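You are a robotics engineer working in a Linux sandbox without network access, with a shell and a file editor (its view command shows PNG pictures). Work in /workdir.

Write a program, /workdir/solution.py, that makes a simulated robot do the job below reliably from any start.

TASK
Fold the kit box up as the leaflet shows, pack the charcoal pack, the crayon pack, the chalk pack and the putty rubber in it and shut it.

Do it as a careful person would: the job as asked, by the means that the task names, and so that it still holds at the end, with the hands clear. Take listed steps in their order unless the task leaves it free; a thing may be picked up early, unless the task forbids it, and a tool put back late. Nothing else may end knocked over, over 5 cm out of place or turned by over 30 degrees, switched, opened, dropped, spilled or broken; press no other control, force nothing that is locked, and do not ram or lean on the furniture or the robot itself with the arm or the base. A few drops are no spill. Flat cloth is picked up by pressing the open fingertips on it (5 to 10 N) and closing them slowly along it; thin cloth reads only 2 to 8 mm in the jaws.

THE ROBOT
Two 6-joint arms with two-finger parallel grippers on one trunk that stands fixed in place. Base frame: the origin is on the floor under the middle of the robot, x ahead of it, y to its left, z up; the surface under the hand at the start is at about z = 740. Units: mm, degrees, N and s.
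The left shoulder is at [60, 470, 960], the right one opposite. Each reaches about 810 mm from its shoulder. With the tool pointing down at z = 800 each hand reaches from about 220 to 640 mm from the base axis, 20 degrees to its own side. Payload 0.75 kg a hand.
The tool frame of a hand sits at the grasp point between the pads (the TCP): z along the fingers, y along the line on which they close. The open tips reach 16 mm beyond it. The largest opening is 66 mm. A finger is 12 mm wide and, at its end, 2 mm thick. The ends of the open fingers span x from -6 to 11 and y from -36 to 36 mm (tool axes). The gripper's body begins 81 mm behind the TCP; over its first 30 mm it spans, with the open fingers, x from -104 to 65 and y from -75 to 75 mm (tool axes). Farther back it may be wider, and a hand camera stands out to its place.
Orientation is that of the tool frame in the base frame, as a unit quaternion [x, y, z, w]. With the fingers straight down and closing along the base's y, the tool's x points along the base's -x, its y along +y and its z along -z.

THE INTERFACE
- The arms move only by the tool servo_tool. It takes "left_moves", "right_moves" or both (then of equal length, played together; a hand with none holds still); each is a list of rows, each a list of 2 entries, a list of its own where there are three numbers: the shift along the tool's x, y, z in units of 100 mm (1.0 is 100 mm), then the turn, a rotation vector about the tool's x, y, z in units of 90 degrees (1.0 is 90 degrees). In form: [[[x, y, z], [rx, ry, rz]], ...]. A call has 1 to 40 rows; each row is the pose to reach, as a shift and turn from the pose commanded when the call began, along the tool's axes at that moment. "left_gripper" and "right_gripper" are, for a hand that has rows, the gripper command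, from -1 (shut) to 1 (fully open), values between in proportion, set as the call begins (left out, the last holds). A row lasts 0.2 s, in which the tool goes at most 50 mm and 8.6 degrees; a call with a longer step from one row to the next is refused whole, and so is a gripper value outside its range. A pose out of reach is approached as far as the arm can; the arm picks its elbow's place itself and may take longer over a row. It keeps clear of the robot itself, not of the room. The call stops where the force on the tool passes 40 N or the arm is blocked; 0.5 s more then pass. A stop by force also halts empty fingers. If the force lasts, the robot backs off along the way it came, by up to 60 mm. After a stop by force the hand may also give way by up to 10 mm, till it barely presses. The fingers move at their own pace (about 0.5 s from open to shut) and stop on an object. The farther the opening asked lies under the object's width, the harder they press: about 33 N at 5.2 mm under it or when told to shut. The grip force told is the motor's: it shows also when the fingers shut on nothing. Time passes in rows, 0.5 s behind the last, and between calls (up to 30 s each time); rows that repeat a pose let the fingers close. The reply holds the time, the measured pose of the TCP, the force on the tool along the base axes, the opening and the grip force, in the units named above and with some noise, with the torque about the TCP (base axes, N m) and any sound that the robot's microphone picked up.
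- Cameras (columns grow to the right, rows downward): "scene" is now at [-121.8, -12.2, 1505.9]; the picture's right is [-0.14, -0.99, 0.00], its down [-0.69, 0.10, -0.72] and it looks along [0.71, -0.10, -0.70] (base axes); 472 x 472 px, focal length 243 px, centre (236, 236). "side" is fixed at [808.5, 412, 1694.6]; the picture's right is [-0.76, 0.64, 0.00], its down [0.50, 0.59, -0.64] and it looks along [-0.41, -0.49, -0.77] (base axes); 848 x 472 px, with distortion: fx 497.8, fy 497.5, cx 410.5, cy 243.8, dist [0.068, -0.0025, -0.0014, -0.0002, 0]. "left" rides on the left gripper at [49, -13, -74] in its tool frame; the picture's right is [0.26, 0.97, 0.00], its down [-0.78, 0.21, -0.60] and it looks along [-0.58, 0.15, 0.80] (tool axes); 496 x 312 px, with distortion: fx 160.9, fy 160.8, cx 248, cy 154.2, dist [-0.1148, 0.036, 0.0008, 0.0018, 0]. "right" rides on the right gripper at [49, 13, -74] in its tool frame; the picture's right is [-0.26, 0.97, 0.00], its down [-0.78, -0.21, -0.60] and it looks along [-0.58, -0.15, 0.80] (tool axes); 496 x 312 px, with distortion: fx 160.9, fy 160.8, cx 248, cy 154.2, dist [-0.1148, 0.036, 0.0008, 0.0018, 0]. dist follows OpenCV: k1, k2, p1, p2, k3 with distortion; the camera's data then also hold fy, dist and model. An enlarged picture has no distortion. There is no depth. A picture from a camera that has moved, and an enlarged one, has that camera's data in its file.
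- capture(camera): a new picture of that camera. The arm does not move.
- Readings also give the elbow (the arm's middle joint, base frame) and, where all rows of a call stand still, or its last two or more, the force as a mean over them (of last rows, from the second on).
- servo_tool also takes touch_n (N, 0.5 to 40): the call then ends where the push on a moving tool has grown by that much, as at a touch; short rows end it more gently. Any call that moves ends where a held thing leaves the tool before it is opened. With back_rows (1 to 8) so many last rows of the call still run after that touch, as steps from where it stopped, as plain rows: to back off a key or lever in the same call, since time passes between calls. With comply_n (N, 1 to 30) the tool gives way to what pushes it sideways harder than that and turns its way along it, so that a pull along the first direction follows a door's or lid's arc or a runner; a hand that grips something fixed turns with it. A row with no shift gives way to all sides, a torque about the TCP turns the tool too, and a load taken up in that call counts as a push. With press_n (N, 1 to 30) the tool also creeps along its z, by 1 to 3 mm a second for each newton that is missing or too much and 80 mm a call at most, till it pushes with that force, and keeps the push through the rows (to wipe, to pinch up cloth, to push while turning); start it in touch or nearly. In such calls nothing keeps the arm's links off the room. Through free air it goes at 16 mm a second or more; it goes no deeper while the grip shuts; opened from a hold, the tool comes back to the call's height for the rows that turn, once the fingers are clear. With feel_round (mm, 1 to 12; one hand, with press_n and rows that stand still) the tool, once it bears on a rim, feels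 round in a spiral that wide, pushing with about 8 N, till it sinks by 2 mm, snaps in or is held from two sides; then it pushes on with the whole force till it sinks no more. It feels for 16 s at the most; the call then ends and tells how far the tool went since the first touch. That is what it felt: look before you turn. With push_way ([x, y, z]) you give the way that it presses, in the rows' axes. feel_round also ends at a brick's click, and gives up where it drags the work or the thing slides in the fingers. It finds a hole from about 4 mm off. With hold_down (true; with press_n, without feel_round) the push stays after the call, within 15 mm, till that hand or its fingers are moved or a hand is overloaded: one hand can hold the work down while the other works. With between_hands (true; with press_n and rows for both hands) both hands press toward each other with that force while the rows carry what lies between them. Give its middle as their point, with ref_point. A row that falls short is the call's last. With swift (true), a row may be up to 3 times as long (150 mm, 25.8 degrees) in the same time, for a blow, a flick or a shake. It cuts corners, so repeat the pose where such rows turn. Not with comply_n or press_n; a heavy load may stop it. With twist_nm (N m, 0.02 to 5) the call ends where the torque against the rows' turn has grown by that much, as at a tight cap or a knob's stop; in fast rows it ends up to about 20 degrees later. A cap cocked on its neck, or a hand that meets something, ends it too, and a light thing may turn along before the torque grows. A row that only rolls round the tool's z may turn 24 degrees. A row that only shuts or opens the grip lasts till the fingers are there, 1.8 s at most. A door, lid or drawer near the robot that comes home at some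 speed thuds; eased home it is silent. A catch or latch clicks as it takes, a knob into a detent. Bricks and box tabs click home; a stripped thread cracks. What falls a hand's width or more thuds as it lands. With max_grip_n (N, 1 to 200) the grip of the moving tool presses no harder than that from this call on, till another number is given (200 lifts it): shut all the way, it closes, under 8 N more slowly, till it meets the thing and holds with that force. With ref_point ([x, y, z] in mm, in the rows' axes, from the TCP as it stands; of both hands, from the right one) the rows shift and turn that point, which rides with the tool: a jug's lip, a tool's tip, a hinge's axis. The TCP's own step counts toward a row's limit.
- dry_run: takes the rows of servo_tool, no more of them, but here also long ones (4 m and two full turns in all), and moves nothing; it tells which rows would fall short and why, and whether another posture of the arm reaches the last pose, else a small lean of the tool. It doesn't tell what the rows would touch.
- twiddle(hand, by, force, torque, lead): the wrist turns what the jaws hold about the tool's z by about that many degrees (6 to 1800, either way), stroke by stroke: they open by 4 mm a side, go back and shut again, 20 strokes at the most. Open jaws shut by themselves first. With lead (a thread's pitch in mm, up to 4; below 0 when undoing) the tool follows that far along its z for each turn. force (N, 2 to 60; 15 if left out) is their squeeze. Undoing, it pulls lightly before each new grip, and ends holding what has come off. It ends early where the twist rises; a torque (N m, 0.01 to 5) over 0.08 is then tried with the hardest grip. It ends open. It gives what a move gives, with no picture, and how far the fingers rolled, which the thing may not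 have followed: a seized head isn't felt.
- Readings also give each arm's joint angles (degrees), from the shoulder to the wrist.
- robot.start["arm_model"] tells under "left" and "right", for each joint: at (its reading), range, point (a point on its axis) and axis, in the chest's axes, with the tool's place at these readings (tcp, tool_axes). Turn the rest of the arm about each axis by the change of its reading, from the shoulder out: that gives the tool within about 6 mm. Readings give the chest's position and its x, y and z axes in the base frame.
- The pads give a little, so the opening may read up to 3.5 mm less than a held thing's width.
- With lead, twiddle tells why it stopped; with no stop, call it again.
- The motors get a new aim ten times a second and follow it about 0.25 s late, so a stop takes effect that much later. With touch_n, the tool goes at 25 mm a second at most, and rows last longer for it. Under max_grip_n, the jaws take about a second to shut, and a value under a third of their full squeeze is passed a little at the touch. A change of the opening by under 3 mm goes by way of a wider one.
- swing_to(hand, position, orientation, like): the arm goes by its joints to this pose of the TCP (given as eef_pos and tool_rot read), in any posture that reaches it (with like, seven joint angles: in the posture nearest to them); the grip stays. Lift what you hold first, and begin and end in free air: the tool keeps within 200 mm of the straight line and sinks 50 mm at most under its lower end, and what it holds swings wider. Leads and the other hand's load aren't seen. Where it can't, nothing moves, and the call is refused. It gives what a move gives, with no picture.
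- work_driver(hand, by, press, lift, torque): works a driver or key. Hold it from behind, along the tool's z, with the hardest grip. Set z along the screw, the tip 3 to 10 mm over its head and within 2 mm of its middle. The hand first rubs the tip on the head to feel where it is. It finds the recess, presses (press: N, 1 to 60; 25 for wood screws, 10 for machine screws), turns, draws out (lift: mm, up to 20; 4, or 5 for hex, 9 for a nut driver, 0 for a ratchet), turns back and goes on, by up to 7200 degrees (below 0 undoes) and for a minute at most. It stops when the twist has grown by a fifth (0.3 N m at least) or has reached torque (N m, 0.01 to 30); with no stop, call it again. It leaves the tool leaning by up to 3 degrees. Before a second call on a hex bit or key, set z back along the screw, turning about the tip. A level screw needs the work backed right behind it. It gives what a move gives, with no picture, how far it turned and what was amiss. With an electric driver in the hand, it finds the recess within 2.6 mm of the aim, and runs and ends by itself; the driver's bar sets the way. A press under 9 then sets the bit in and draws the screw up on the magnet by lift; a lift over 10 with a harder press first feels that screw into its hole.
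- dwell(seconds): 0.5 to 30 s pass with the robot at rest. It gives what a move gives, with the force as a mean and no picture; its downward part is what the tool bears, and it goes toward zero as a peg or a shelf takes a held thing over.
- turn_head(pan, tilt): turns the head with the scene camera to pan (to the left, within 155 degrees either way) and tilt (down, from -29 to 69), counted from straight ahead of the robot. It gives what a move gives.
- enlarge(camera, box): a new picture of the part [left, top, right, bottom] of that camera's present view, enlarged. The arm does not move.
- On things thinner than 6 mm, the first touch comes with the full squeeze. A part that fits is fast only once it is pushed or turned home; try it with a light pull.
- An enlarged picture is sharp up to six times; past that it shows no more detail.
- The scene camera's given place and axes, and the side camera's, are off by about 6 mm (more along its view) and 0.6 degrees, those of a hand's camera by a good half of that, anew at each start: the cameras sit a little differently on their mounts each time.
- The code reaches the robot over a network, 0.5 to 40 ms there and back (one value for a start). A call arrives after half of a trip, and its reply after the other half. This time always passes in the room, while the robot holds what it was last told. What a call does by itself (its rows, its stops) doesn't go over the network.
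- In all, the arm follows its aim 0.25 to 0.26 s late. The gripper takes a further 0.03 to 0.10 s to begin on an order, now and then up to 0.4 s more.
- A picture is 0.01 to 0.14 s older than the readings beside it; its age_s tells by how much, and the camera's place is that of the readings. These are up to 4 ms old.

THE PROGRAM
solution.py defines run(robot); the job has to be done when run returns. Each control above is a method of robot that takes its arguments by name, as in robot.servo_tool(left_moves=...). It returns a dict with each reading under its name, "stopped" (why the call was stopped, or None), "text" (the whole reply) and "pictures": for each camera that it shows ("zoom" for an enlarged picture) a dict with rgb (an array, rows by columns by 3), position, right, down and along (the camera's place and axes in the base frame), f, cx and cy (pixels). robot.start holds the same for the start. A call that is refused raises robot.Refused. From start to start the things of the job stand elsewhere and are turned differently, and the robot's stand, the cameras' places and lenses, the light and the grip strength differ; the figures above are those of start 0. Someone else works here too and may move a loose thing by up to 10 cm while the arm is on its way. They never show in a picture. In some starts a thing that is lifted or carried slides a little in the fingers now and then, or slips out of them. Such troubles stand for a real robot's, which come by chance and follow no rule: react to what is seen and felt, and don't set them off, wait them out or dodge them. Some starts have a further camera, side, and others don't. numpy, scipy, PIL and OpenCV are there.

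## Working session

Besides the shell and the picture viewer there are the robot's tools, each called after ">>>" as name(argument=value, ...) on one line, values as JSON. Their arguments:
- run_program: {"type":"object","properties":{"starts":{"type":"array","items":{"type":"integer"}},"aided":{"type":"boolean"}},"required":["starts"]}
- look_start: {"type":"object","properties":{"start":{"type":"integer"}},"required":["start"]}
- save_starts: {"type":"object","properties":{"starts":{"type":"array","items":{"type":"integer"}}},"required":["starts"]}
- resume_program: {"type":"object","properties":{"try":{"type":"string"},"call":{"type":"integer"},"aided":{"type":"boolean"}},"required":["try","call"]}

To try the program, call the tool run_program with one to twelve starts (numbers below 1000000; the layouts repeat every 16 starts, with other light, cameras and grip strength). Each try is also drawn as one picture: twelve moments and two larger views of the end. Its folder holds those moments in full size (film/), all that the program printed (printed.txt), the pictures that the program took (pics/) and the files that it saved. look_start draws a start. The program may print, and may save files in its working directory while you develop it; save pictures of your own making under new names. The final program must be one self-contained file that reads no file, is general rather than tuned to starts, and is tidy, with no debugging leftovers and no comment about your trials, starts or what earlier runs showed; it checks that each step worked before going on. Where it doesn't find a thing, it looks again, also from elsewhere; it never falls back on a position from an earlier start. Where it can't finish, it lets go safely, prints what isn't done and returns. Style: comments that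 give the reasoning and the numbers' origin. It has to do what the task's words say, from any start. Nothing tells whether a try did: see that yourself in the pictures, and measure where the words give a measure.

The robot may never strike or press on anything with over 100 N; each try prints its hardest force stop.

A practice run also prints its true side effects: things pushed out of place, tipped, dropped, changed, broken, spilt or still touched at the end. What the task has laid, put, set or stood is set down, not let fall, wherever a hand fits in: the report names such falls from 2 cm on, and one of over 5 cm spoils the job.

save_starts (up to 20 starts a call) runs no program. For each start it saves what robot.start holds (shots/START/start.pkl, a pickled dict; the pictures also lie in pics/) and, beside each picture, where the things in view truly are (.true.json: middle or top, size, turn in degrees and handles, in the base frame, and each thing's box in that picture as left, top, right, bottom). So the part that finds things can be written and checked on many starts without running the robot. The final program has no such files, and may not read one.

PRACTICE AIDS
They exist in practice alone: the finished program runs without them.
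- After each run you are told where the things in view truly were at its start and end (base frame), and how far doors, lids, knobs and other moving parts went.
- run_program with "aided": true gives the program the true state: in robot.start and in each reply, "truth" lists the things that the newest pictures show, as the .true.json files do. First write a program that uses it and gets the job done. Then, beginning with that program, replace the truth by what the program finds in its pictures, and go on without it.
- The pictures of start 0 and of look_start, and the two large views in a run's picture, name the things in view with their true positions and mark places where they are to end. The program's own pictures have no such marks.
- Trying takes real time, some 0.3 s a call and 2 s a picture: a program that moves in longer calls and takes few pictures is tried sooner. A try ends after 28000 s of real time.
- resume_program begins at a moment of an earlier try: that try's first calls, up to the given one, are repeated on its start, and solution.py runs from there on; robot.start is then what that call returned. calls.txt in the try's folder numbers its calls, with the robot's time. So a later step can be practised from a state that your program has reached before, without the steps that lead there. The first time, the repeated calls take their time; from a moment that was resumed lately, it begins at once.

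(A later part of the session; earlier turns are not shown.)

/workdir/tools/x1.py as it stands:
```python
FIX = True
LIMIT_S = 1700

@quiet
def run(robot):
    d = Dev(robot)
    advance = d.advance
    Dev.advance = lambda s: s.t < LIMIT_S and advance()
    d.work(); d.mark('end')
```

>>> run_program(starts=[400,401,403,405,406,407,413,414], aided=true)

```text
start 400: the program ran to its end; ended at 1293 s after 663 calls; force stops 6, the hardest at 40 N; side effects: none; picture: runs/072_start400/film.png
truly, at the start (base frame, mm): kit box middle [452.0, -152.0, 741.0], turned -159.0 degrees; charcoal pack middle [364.0, 344.0, 749.0], turned 132.0 degrees; kit box inside top [452.0, -154.0, 743.0], turned -159.0 degrees; crayon pack middle [479.0, 149.0, 748.0], turned 43.0 degrees; chalk pack middle [350.0, -507.0, 750.0], turned 50.0 degrees; putty rubber middle [405.0, -616.0, 749.0], turned -128.0 degrees; kit box right front ear middle [292.0, -76.0, 741.0], turned to -0.0 degrees (shut 90.0, open 0.0); kit box inner wall middle [386.0, 24.0, 741.0], turned to 0.0 degrees (shut 90.0, open 0.0); kit box wall top middle [396.0, -4.0, 741.0], turned to -0.0 degrees (shut 90.0, open 0.0); kit box front wall middle [407.0, -32.0, 741.0], turned to -0.0 degrees (shut 90.0, open 0.0); kit box right back ear middle [381.0, -315.0, 741.0], turned to 0.0 degrees (shut 90.0, open 0.0); kit box right lid wing middle [435.0, -430.0, 741.0], turned to 0.0 degrees (shut 90.0, open 0.0); kit box back wall middle [497.0, -272.0, 741.0], turned to -0.0 degrees (shut 90.0, open 0.0); kit box lid middle [540.0, -387.0, 741.0], turned to 0.0 degrees (shut 90.0, open 0.0); kit box right side middle [336.0, -195.0, 741.0], turned to 0.0 degrees (shut 90.0,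 open 0.0); kit box left front ear middle [522.0, 11.0, 741.0], turned to -0.0 degrees (shut 90.0, open 0.0)
truly, at the end (base frame, mm): kit box middle [410.0, 50.0, 741.0], turned -170.0 degrees; charcoal pack middle [369.0, 440.0, 749.0], turned -180.0 degrees; kit box inside top [410.0, 48.0, 743.0], turned -170.0 degrees; crayon pack middle [553.0, 418.0, 748.0], turned 90.0 degrees; chalk pack middle [350.0, -507.0, 750.0], turned 50.0 degrees; putty rubber middle [405.0, -616.0, 749.0], turned -128.0 degrees; kit box lid flap middle [474.0, -314.0, 742.0], turned to 0.2 degrees (shut 90.0, open 0.0); kit box right lid wing middle [343.0, -221.0, 742.0], turned to 0.3 degrees (shut 90.0, open 0.0); kit box wall top middle [387.0, 182.0, 786.0], turned to 52.4 degrees (shut 90.0, open 0.0)
truly, parts that move: kit box right front ear turns from 90 (shut) to 0 (open) degrees: -0 at the start, -40.2 to 145.3 on the way, 86.1 at the end; kit box inner wall turns from 90 (shut) to 0 (open) degrees: 0 at the start, 0 to 110.6 on the way, 56.5 at the end; kit box wall top turns from 90 (shut) to 0 (open) degrees: -0 at the start, -0 to 97 on the way, 52.4 at the end; kit box front wall turns from 90 (shut) to 0 (open) degrees: -0 at the start, -0.2 to 90.6 on the way, 51.3 at the end; kit box right back ear turns from 90 (shut) to 0 (open) degrees: 0 at the start, -40.1 to 144.3 on the way, 83.2 at the end; kit box right lid wing turns from 90 (shut) to 0 (open) degrees: 0 at the start, 0 to 0.4 on the way, 0.3 at the end; kit box back wall turns from 90 (shut) to 0 (open) degrees: -0 at the start, -0 to 4.9 on the way, 0 at the end; kit box lid turns from 90 (shut) to 0 (open) degrees: 0 at the start, 0 to 0 on the way, -0 at the end

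start 401: the program ran to its end; ended at 1735 s after 903 calls; force stops 0; side effects: none; picture: runs/072_start401/film.png
truly, at the start (base frame, mm): kit box middle [429.0, 60.0, 741.0], turned 165.0 degrees; charcoal pack middle [541.0, 477.0, 749.0], turned 56.0 degrees; kit box inside top [428.0, 58.0, 743.0], turned 165.0 degrees; crayon pack middle [349.0, 317.0, 748.0], turned 73.0 degrees; chalk pack middle [408.0, -410.0, 750.0], turned -133.0 degrees; putty rubber middle [597.0, -128.0, 749.0], turned -60.0 degrees; kit box right front ear middle [343.0, 215.0, 741.0], turned to -0.0 degrees (shut 90.0, open 0.0); kit box lid middle [363.0, -183.0, 741.0], turned to 0.0 degrees (shut 90.0, open 0.0); kit box back wall middle [395.0, -64.0, 741.0], turned to -0.0 degrees (shut 90.0, open 0.0); kit box right lid wing middle [253.0, -157.0, 741.0], turned to 0.0 degrees (shut 90.0, open 0.0); kit box front wall middle [462.0, 184.0, 741.0], turned to -0.0 degrees (shut 90.0, open 0.0); kit box wall top middle [470.0, 213.0, 741.0], turned to -0.0 degrees (shut 90.0, open 0.0); kit box right back ear middle [277.0, -31.0, 741.0], turned to 0.0 degrees (shut 90.0, open 0.0); kit box right side middle [310.0, 92.0, 741.0], turned to 0.0 degrees (shut 90.0, open 0.0); kit box inner wall middle [477.0, 241.0, 741.0], turned to -0.0 degrees (shut 90.0, open 0.0); kit box left lid wing middle [471.0, -215.0, 741.0], turned to 0.0 degrees (shut 90.0, open 0.0)
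truly, at the end (base frame, mm): kit box middle [438.0, 99.0, 742.0], turned -178.0 degrees; charcoal pack middle [541.0, 477.0, 749.0], turned 56.0 degrees; kit box inside top [438.0, 97.0, 743.0], turned -178.0 degrees; crayon pack middle [361.0, 445.0, 748.0], turned 2.0 degrees; chalk pack middle [368.0, -478.0, 750.0], turned 90.0 degrees; putty rubber middle [552.0, -434.0, 749.0], turned -180.0 degrees; kit box wall top middle [432.0, 233.0, 786.0], turned to 51.7 degrees (shut 90.0, open 0.0); kit box lid flap middle [452.0, -253.0, 763.0], turned to 78.2 degrees (shut 90.0, open 0.0); kit box inner wall middle [433.0, 207.0, 795.0], turned to 64.7 degrees (shut 90.0, open 0.0); kit box right front ear middle [366.0, 196.0, 768.0], turned to 87.1 degrees (shut 90.0, open 0.0)
truly, parts that move: kit box right front ear turns from 90 (shut) to 0 (open) degrees: -0 at the start, -61.2 to 146.7 on the way, 87.1 at the end; kit box lid turns from 90 (shut) to 0 (open) degrees: 0 at the start, -0.2 to 0.2 on the way, 0 at the end; kit box back wall turns from 90 (shut) to 0 (open) degrees: -0 at the start, -0.4 to 4 on the way, -0 at the end; kit box right lid wing turns from 90 (shut) to 0 (open) degrees: 0 at the start, 0 to 172 on the way, 99.6 at the end; kit box front wall turns from 90 (shut) to 0 (open) degrees: -0 at the start, -0.2 to 90.6 on the way, 50.5 at the end; kit box wall top turns from 90 (shut) to 0 (open) degrees: -0 at the start, -0 to 96.8 on the way, 51.7 at the end; kit box right back ear turns from 90 (shut) to 0 (open) degrees: 0 at the start, -61.2 to 142.6 on the way, 81.7 at the end; kit box right side turns from 90 (shut) to 0 (open) degrees: 0 at the start, 0 to 155.7 on the way, 89.8 at the end

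start 403: the program ran to its end; ended at 1606 s after 824 calls; force stops 6, the hardest at 40 N; side effects: none; picture: runs/072_start403/film.png
truly, at the start (base frame, mm): kit box middle [463.0, 29.0, 741.0], turned 12.0 degrees; charcoal pack middle [487.0, 541.0, 749.0], turned -103.0 degrees; kit box inside top [463.0, 31.0, 743.0], turned 12.0 degrees; crayon pack middle [621.0, 513.0, 748.0], turned 96.0 degrees; chalk pack middle [477.0, -360.0, 750.0], turned 108.0 degrees; putty rubber middle [284.0, -278.0, 749.0], turned 82.0 degrees; kit box left side middle [343.0, 3.0, 741.0], turned to 0.0 degrees (shut 90.0, open 0.0); kit box left back ear middle [316.0, 128.0, 741.0], turned to 0.0 degrees (shut 90.0, open 0.0); kit box left front ear middle [369.0, -121.0, 741.0], turned to -0.0 degrees (shut 90.0, open 0.0); kit box left lid wing middle [300.0, 255.0, 741.0], turned to 0.0 degrees (shut 90.0, open 0.0); kit box back wall middle [436.0, 155.0, 741.0], turned to -0.0 degrees (shut 90.0, open 0.0); kit box lid middle [411.0, 275.0, 741.0], turned to 0.0 degrees (shut 90.0, open 0.0); kit box front wall middle [490.0, -96.0, 741.0], turned to -0.0 degrees (shut 90.0, open 0.0); kit box wall top middle [496.0, -126.0, 741.0], turned to -0.0 degrees (shut 90.0, open 0.0); kit box inner wall middle [502.0, -154.0, 741.0], turned to 0.0 degrees (shut 90.0, open 0.0); kit box lid flap middle [386.0, 391.0, 741.0], turned to 0.0 degrees (shut 90.0, open 0.0)
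truly, at the end (base frame, mm): kit box middle [423.0, -28.0, 741.0], turned -6.0 degrees; charcoal pack middle [487.0, 541.0, 749.0], turned -103.0 degrees; kit box inside top [423.0, -26.0, 743.0], turned -6.0 degrees; crayon pack middle [621.0, 513.0, 748.0], turned 96.0 degrees; chalk pack middle [487.0, -442.0, 750.0], turned -1.0 degrees; putty rubber middle [372.0, -444.0, 749.0], turned 0.0 degrees; kit box lid flap middle [464.0, 339.0, 742.0], turned to 0.2 degrees (shut 90.0, open 0.0); kit box left lid wing middle [339.0, 238.0, 742.0], turned to 0.2 degrees (shut 90.0, open 0.0)
truly, parts that move: kit box left side turns from 90 (shut) to 0 (open) degrees: 0 at the start, 0 to 159.3 on the way, 91.9 at the end; kit box left back ear turns from 90 (shut) to 0 (open) degrees: 0 at the start, -72.6 to 146.5 on the way, 83.3 at the end; kit box left front ear turns from 90 (shut) to 0 (open) degrees: -0 at the start, -72.6 to 144.4 on the way, 88.6 at the end; kit box left lid wing turns from 90 (shut) to 0 (open) degrees: 0 at the start, 0 to 0.3 on the way, 0.2 at the end; kit box back wall turns from 90 (shut) to 0 (open) degrees: -0 at the start, -0.2 to 2.3 on the way, 0 at the end; kit box lid turns from 90 (shut) to 0 (open) degrees: 0 at the start, -0.1 to 0.2 on the way, -0 at the end; kit box front wall turns from 90 (shut) to 0 (open) degrees: -0 at the start, -0.2 to 90.5 on the way, 51.5 at the end; kit box wall top turns from 90 (shut) to 0 (open) degrees: -0 at the start, -0.3 to 98 on the way, 52.7 at the end

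start 405: the program ran to its end; ended at 1475 s after 758 calls; force stops 1, the hardest at 40 N; side effects: none; picture: runs/072_start405/film.png
truly, at the start (base frame, mm): kit box middle [416.0, 188.0, 741.0], turned 151.0 degrees; charcoal pack middle [418.0, 579.0, 749.0], turned 127.0 degrees; kit box inside top [415.0, 187.0, 743.0], turned 151.0 degrees; crayon pack middle [333.0, 430.0, 748.0], turned -155.0 degrees; chalk pack middle [442.0, -405.0, 750.0], turned -169.0 degrees; putty rubber middle [396.0, -217.0, 749.0], turned -33.0 degrees; kit box lid middle [293.0, -31.0, 741.0], turned to 0.0 degrees (shut 90.0, open 0.0); kit box back wall middle [353.0, 76.0, 741.0], turned to -0.0 degrees (shut 90.0, open 0.0); kit box right lid wing middle [193.0, 21.0, 741.0], turned to 0.0 degrees (shut 90.0, open 0.0); kit box left lid wing middle [390.0, -89.0, 741.0], turned to 0.0 degrees (shut 90.0, open 0.0); kit box right back ear middle [246.0, 137.0, 741.0], turned to 0.0 degrees (shut 90.0, open 0.0); kit box lid flap middle [235.0, -135.0, 741.0], turned to 0.0 degrees (shut 90.0, open 0.0); kit box left back ear middle [461.0, 17.0, 741.0], turned to 0.0 degrees (shut 90.0, open 0.0); kit box right front ear middle [370.0, 359.0, 741.0], turned to -0.0 degrees (shut 90.0, open 0.0); kit box inner wall middle [507.0, 352.0, 741.0], turned to -0.0 degrees (shut 90.0, open 0.0); kit box wall top middle [493.0, 326.0, 741.0], turned to -0.0 degrees (shut 90.0, open 0.0)
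truly, at the end (base frame, mm): kit box middle [423.0, 32.0, 741.0], turned 177.0 degrees; charcoal pack middle [424.0, 80.0, 752.0], turned -4.0 degrees; kit box inside top [423.0, 31.0, 743.0], turned 177.0 degrees; crayon pack middle [399.0, 24.0, 751.0], turned 177.0 degrees; chalk pack middle [385.0, -36.0, 753.0], turned 177.0 degrees; putty rubber middle [461.0, -43.0, 752.0], turned -93.0 degrees
truly, parts that move: kit box lid turns from 90 (shut) to 0 (open) degrees: 0 at the start, -3.1 to 93.2 on the way, 93.2 at the end; kit box back wall turns from 90 (shut) to 0 (open) degrees: -0 at the start, -0.2 to 90.5 on the way, 87.7 at the end; kit box right lid wing turns from 90 (shut) to 0 (open) degrees: 0 at the start, 0 to 164 on the way, 96.3 at the end; kit box left lid wing turns from 90 (shut) to 0 (open) degrees: 0 at the start, 0 to 168.7 on the way, 99.6 at the end; kit box right back ear turns from 90 (shut) to 0 (open) degrees: 0 at the start, -75.2 to 144.3 on the way, 89.5 at the end; kit box lid flap turns from 90 (shut) to 0 (open) degrees: 0 at the start, 0 to 124.8 on the way, 86.6 at the end; kit box left back ear turns from 90 (shut) to 0 (open) degrees: 0 at the start, -26.6 to 143.3 on the way, 89.5 at the end; kit box right front ear turns from 90 (shut) to 0 (open) degrees: -0 at the start, -75.3 to 143.8 on the way, 89.6 at the end

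start 406: the program ran to its end; ended at 1501 s after 795 calls; force stops 6, the hardest at 51 N; side effects: none; picture: runs/072_start406/film.png
truly, at the start (base frame, mm): kit box middle [377.0, 61.0, 741.0], turned 176.0 degrees; charcoal pack middle [265.0, 505.0, 749.0], turned 141.0 degrees; kit box inside top [377.0, 59.0, 743.0], turned 176.0 degrees; crayon pack middle [601.0, 361.0, 748.0], turned -72.0 degrees; chalk pack middle [523.0, -375.0, 750.0], turned -121.0 degrees; putty rubber middle [437.0, -392.0, 749.0], turned -117.0 degrees; kit box lid middle [362.0, -190.0, 741.0], turned to 0.0 degrees (shut 90.0, open 0.0); kit box back wall middle [369.0, -67.0, 741.0], turned to -0.0 degrees (shut 90.0, open 0.0); kit box right lid wing middle [249.0, -187.0, 741.0], turned to 0.0 degrees (shut 90.0, open 0.0); kit box inner wall middle [389.0, 248.0, 741.0], turned to 0.0 degrees (shut 90.0, open 0.0); kit box wall top middle [387.0, 218.0, 741.0], turned to -0.0 degrees (shut 90.0, open 0.0); kit box right back ear middle [247.0, -59.0, 741.0], turned to 0.0 degrees (shut 90.0, open 0.0); kit box front wall middle [385.0, 189.0, 741.0], turned to -0.0 degrees (shut 90.0, open 0.0); kit box left front ear middle [508.0, 180.0, 741.0], turned to -0.0 degrees (shut 90.0, open 0.0); kit box left lid wing middle [474.0, -201.0, 741.0], turned to 0.0 degrees (shut 90.0, open 0.0); kit box lid flap middle [354.0, -308.0, 741.0], turned to 0.0 degrees (shut 90.0, open 0.0)
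truly, at the end (base frame, mm): kit box middle [414.0, 79.0, 741.0], turned 174.0 degrees; charcoal pack middle [265.0, 505.0, 749.0], turned 141.0 degrees; kit box inside top [414.0, 78.0, 743.0], turned 174.0 degrees; crayon pack middle [601.0, 361.0, 748.0], turned -72.0 degrees; chalk pack middle [517.0, -440.0, 750.0], turned 1.0 degrees; putty rubber middle [406.0, -443.0, 749.0], turned -180.0 degrees; kit box lid flap middle [376.0, -288.0, 742.0], turned to 0.2 degrees (shut 90.0, open 0.0); kit box wall top middle [428.0, 213.0, 787.0], turned to 31.7 degrees (shut 90.0, open 0.0); kit box inner wall middle [426.0, 190.0, 801.0], turned to 71.0 degrees (shut 90.0, open 0.0); kit box right front ear middle [358.0, 185.0, 768.0], turned to 87.9 degrees (shut 90.0, open 0.0)
truly, parts that move: kit box lid turns from 90 (shut) to 0 (open) degrees: 0 at the start, -0.1 to 0.1 on the way, 0 at the end; kit box back wall turns from 90 (shut) to 0 (open) degrees: -0 at the start, -0.1 to 1.5 on the way, -0 at the end; kit box right lid wing turns from 90 (shut) to 0 (open) degrees: 0 at the start, 0 to 0.5 on the way, 0.5 at the end; kit box inner wall turns from 90 (shut) to 0 (open) degrees: 0 at the start, 0 to 120.7 on the way, 71 at the end; kit box wall top turns from 90 (shut) to 0 (open) degrees: -0 at the start, -1.3 to 59.3 on the way, 31.7 at the end; kit box right back ear turns from 90 (shut) to 0 (open) degrees: 0 at the start, -56.1 to 144.3 on the way, 82.4 at the end; kit box front wall turns from 90 (shut) to 0 (open) degrees: -0 at the start, -0.3 to 90.9 on the way, 51.7 at the end; kit box left front ear turns from 90 (shut) to 0 (open) degrees: -0 at the start, -28 to 144 on the way, 84.8 at the end

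start 407: the program ran to its end; ended at 1356 s after 694 calls; force stops 5, the hardest at 40 N; side effects: none; picture: runs/072_start407/film.png
truly, at the start (base frame, mm): kit box middle [398.0, 74.0, 741.0], turned 174.0 degrees; charcoal pack middle [249.0, 456.0, 749.0], turned -74.0 degrees; kit box inside top [398.0, 72.0, 743.0], turned 174.0 degrees; crayon pack middle [678.0, 278.0, 748.0], turned -144.0 degrees; chalk pack middle [302.0, -467.0, 750.0], turned 17.0 degrees; putty rubber middle [252.0, -346.0, 749.0], turned -3.0 degrees; kit box front wall middle [411.0, 202.0, 741.0], turned to -0.0 degrees (shut 90.0, open 0.0); kit box wall top middle [414.0, 231.0, 741.0], turned to -0.0 degrees (shut 90.0, open 0.0); kit box right front ear middle [289.0, 213.0, 741.0], turned to -0.0 degrees (shut 90.0, open 0.0); kit box inner wall middle [417.0, 261.0, 741.0], turned to 0.0 degrees (shut 90.0, open 0.0); kit box right side middle [276.0, 87.0, 741.0], turned to 0.0 degrees (shut 90.0, open 0.0); kit box left front ear middle [534.0, 188.0, 741.0], turned to -0.0 degrees (shut 90.0, open 0.0); kit box left side middle [521.0, 61.0, 741.0], turned to 0.0 degrees (shut 90.0, open 0.0); kit box lid middle [372.0, -176.0, 741.0], turned to 0.0 degrees (shut 90.0, open 0.0); kit box back wall middle [385.0, -54.0, 741.0], turned to -0.0 degrees (shut 90.0, open 0.0); kit box right lid wing middle [260.0, -168.0, 741.0], turned to 0.0 degrees (shut 90.0, open 0.0)
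truly, at the end (base frame, mm): kit box middle [426.0, 56.0, 741.0], turned 175.0 degrees; charcoal pack middle [249.0, 456.0, 749.0], turned -74.0 degrees; kit box inside top [426.0, 54.0, 743.0], turned 175.0 degrees; crayon pack middle [678.0, 278.0, 748.0], turned -144.0 degrees; chalk pack middle [302.0, -467.0, 750.0], turned 17.0 degrees; putty rubber middle [409.0, -433.0, 749.0], turned 1.0 degrees; kit box lid flap middle [391.0, -312.0, 742.0], turned to 0.1 degrees (shut 90.0, open 0.0); kit box right lid wing middle [290.0, -187.0, 742.0], turned to 0.7 degrees (shut 90.0, open 0.0)
truly, parts that move: kit box front wall turns from 90 (shut) to 0 (open) degrees: -0 at the start, -0.2 to 90.7 on the way, 51.2 at the end; kit box wall top turns from 90 (shut) to 0 (open) degrees: -0 at the start, -0 to 89.8 on the way, 46.3 at the end; kit box right front ear turns from 90 (shut) to 0 (open) degrees: -0 at the start, -51 to 145.6 on the way, 87.2 at the end; kit box inner wall turns from 90 (shut) to 0 (open) degrees: 0 at the start, 0 to 112.2 on the way, 60.4 at the end; kit box right side turns from 90 (shut) to 0 (open) degrees: 0 at the start, 0 to 152.8 on the way, 89.8 at the end; kit box left front ear turns from 90 (shut) to 0 (open) degrees: -0 at the start, -28.8 to 142.1 on the way, 84.9 at the end; kit box left side turns from 90 (shut) to 0 (open) degrees: 0 at the start, 0 to 147.2 on the way, 87 at the end; kit box lid turns from 90 (shut) to 0 (open) degrees: 0 at the start, -0.1 to 0.1 on the way, -0 at the end

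start 413: the program ran to its end; ended at 1394 s after 737 calls; force stops 6, the hardest at 40 N; side effects: none; picture: runs/072_start413/film.png
truly, at the start (base frame, mm): kit box middle [373.0, -8.0, 741.0], turned -167.0 degrees; charcoal pack middle [252.0, 289.0, 749.0], turned 139.0 degrees; kit box inside top [374.0, -10.0, 743.0], turned -167.0 degrees; crayon pack middle [540.0, 289.0, 748.0], turned -119.0 degrees; chalk pack middle [427.0, -540.0, 750.0], turned 140.0 degrees; putty rubber middle [222.0, -330.0, 749.0], turned -21.0 degrees; kit box front wall middle [344.0, 117.0, 741.0], turned to -0.0 degrees (shut 90.0, open 0.0); kit box wall top middle [337.0, 146.0, 741.0], turned to -0.0 degrees (shut 90.0, open 0.0); kit box inner wall middle [330.0, 175.0, 741.0], turned to 0.0 degrees (shut 90.0, open 0.0); kit box right front ear middle [224.0, 88.0, 741.0], turned to -0.0 degrees (shut 90.0, open 0.0); kit box right back ear middle [283.0, -160.0, 741.0], turned to 0.0 degrees (shut 90.0, open 0.0); kit box left front ear middle [464.0, 144.0, 741.0], turned to -0.0 degrees (shut 90.0, open 0.0); kit box right side middle [254.0, -36.0, 741.0], turned to 0.0 degrees (shut 90.0, open 0.0); kit box back wall middle [403.0, -133.0, 741.0], turned to -0.0 degrees (shut 90.0, open 0.0); kit box left side middle [493.0, 20.0, 741.0], turned to 0.0 degrees (shut 90.0, open 0.0); kit box right lid wing middle [322.0, -282.0, 741.0], turned to 0.0 degrees (shut 90.0, open 0.0)
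truly, at the end (base frame, mm): kit box middle [430.0, 82.0, 742.0], turned -175.0 degrees; charcoal pack middle [368.0, 445.0, 749.0], turned -179.0 degrees; kit box inside top [430.0, 80.0, 743.0], turned -175.0 degrees; crayon pack middle [549.0, 428.0, 748.0], turned -89.0 degrees; chalk pack middle [427.0, -540.0, 750.0], turned 140.0 degrees; putty rubber middle [335.0, -576.0, 749.0], turned -90.0 degrees; kit box lid flap middle [463.0, -287.0, 742.0], turned to 0.3 degrees (shut 90.0, open 0.0); kit box wall top middle [418.0, 216.0, 786.0], turned to 27.9 degrees (shut 90.0, open 0.0); kit box inner wall middle [420.0, 193.0, 801.0], turned to 75.1 degrees (shut 90.0, open 0.0)
truly, parts that move: kit box front wall turns from 90 (shut) to 0 (open) degrees: -0 at the start, -0.2 to 90.9 on the way, 51.4 at the end; kit box wall top turns from 90 (shut) to 0 (open) degrees: -0 at the start, -0.5 to 52.9 on the way, 27.9 at the end; kit box inner wall turns from 90 (shut) to 0 (open) degrees: 0 at the start, -0.1 to 126.6 on the way, 75.1 at the end; kit box right front ear turns from 90 (shut) to 0 (open) degrees: -0 at the start, -32.6 to 144.8 on the way, 85.1 at the end; kit box right back ear turns from 90 (shut) to 0 (open) degrees: 0 at the start, -32.5 to 144 on the way, 81.8 at the end; kit box left front ear turns from 90 (shut) to 0 (open) degrees: -0 at the start, -42.9 to 143 on the way, 86.3 at the end; kit box right side turns from 90 (shut) to 0 (open) degrees: 0 at the start, 0 to 148 on the way, 87.2 at the end; kit box back wall turns from 90 (shut) to 0 (open) degrees: -0 at the start, -0.1 to 6.4 on the way, -0 at the end

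start 414: the program ran to its end; ended at 1411 s after 728 calls; force stops 6, the hardest at 48 N; side effects: none; picture: runs/072_start414/film.png
truly, at the start (base frame, mm): kit box middle [289.0, 89.0, 741.0], turned -172.0 degrees; charcoal pack middle [420.0, 333.0, 749.0], turned 113.0 degrees; kit box inside top [290.0, 87.0, 743.0], turned -172.0 degrees; crayon pack middle [588.0, 266.0, 748.0], turned 69.0 degrees; chalk pack middle [471.0, -418.0, 750.0], turned -138.0 degrees; putty rubber middle [308.0, -384.0, 749.0], turned 37.0 degrees; kit box lid middle [325.0, -160.0, 741.0], turned to 0.0 degrees (shut 90.0, open 0.0); kit box back wall middle [307.0, -38.0, 741.0], turned to -0.0 degrees (shut 90.0, open 0.0); kit box left lid wing middle [437.0, -148.0, 741.0], turned to 0.0 degrees (shut 90.0, open 0.0); kit box left back ear middle [429.0, -20.0, 741.0], turned to 0.0 degrees (shut 90.0, open 0.0); kit box right lid wing middle [213.0, -179.0, 741.0], turned to 0.0 degrees (shut 90.0, open 0.0); kit box left front ear middle [393.0, 232.0, 741.0], turned to -0.0 degrees (shut 90.0, open 0.0); kit box right back ear middle [185.0, -55.0, 741.0], turned to 0.0 degrees (shut 90.0, open 0.0); kit box lid flap middle [341.0, -277.0, 741.0], turned to 0.0 degrees (shut 90.0, open 0.0); kit box left side middle [411.0, 106.0, 741.0], turned to 0.0 degrees (shut 90.0, open 0.0); kit box front wall middle [271.0, 216.0, 741.0], turned to -0.0 degrees (shut 90.0, open 0.0)
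truly, at the end (base frame, mm): kit box middle [425.0, 30.0, 742.0], turned 157.0 degrees; charcoal pack middle [412.0, 440.0, 749.0], turned 180.0 degrees; kit box inside top [424.0, 29.0, 743.0], turned 157.0 degrees; crayon pack middle [555.0, 419.0, 748.0], turned 89.0 degrees; chalk pack middle [471.0, -418.0, 750.0], turned -138.0 degrees; putty rubber middle [368.0, -440.0, 749.0], turned 90.0 degrees; kit box lid flap middle [279.0, -309.0, 742.0], turned to 0.1 degrees (shut 90.0, open 0.0); kit box left lid wing middle [428.0, -248.0, 742.0], turned to 0.2 degrees (shut 90.0, open 0.0)
truly, parts that move: kit box lid turns from 90 (shut) to 0 (open) degrees: 0 at the start, 0 to 0.2 on the way, 0 at the end; kit box back wall turns from 90 (shut) to 0 (open) degrees: -0 at the start, -0.2 to 2.2 on the way, -0 at the end; kit box left lid wing turns from 90 (shut) to 0 (open) degrees: 0 at the start, 0 to 0.2 on the way, 0.2 at the end; kit box left back ear turns from 90 (shut) to 0 (open) degrees: 0 at the start, -36.5 to 141.9 on the way, 83 at the end; kit box right lid wing turns from 90 (shut) to 0 (open) degrees: 0 at the start, 0 to 0.2 on the way, 0.2 at the end; kit box left front ear turns from 90 (shut) to 0 (open) degrees: -0 at the start, -36.5 to 144.4 on the way, 85.7 at the end; kit box right back ear turns from 90 (shut) to 0 (open) degrees: 0 at the start, -40.1 to 144.8 on the way, 82.2 at the end; kit box lid flap turns from 90 (shut) to 0 (open) degrees: 0 at the start, 0 to 0.2 on the way, 0.1 at the end
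```

```bash
cd /workdir; ls; ls runs | tail -20; cat tools/tr.sh; wc -l src/*.py tools/dev.py tools/x1.py
```

```text
__pycache__
log.pkl
old
pics
runs
shots
solution.py
src
start0
states.pkl
tools
views.pkl
060_start4
061_start4
062_start4
063_start4
064_start4
065_start4
066_start4
067_start4
068_start4
069_start4
070_start4
071_start4
072_start400
072_start401
072_start403
072_start405
072_start406
072_start407
072_start413
072_start414
#!/bin/bash
# short trace of a run: tr.sh NNN [tail lines] [start]
f=$(ls /workdir/runs/$1_start${3:-*}/trace.txt | head -1)
sed 's/front ear/fe/g; s/back ear/be/g; s/side/s/g; s/  */ /g; s/\[ /[/g; s/\.0\b//g; s/ true / T/; s/ tilt 0//' $f | grep -v '^ *File\|^ *~\|^ *\^' | tail -${2:-60} | cut -c1-${W:-210}
   162 src/a_geom.py
   163 src/b_card.py
   128 src/c2_find.py
   291 src/c_see.py
   152 src/d2_look.py
   257 src/d_move.py
   167 src/e_job.py
   335 src/f_fold.py
   124 src/g_lid.py
   183 src/h_packs.py
   285 src/i_job.py
   171 tools/dev.py
     9 tools/x1.py
  2427 total
```

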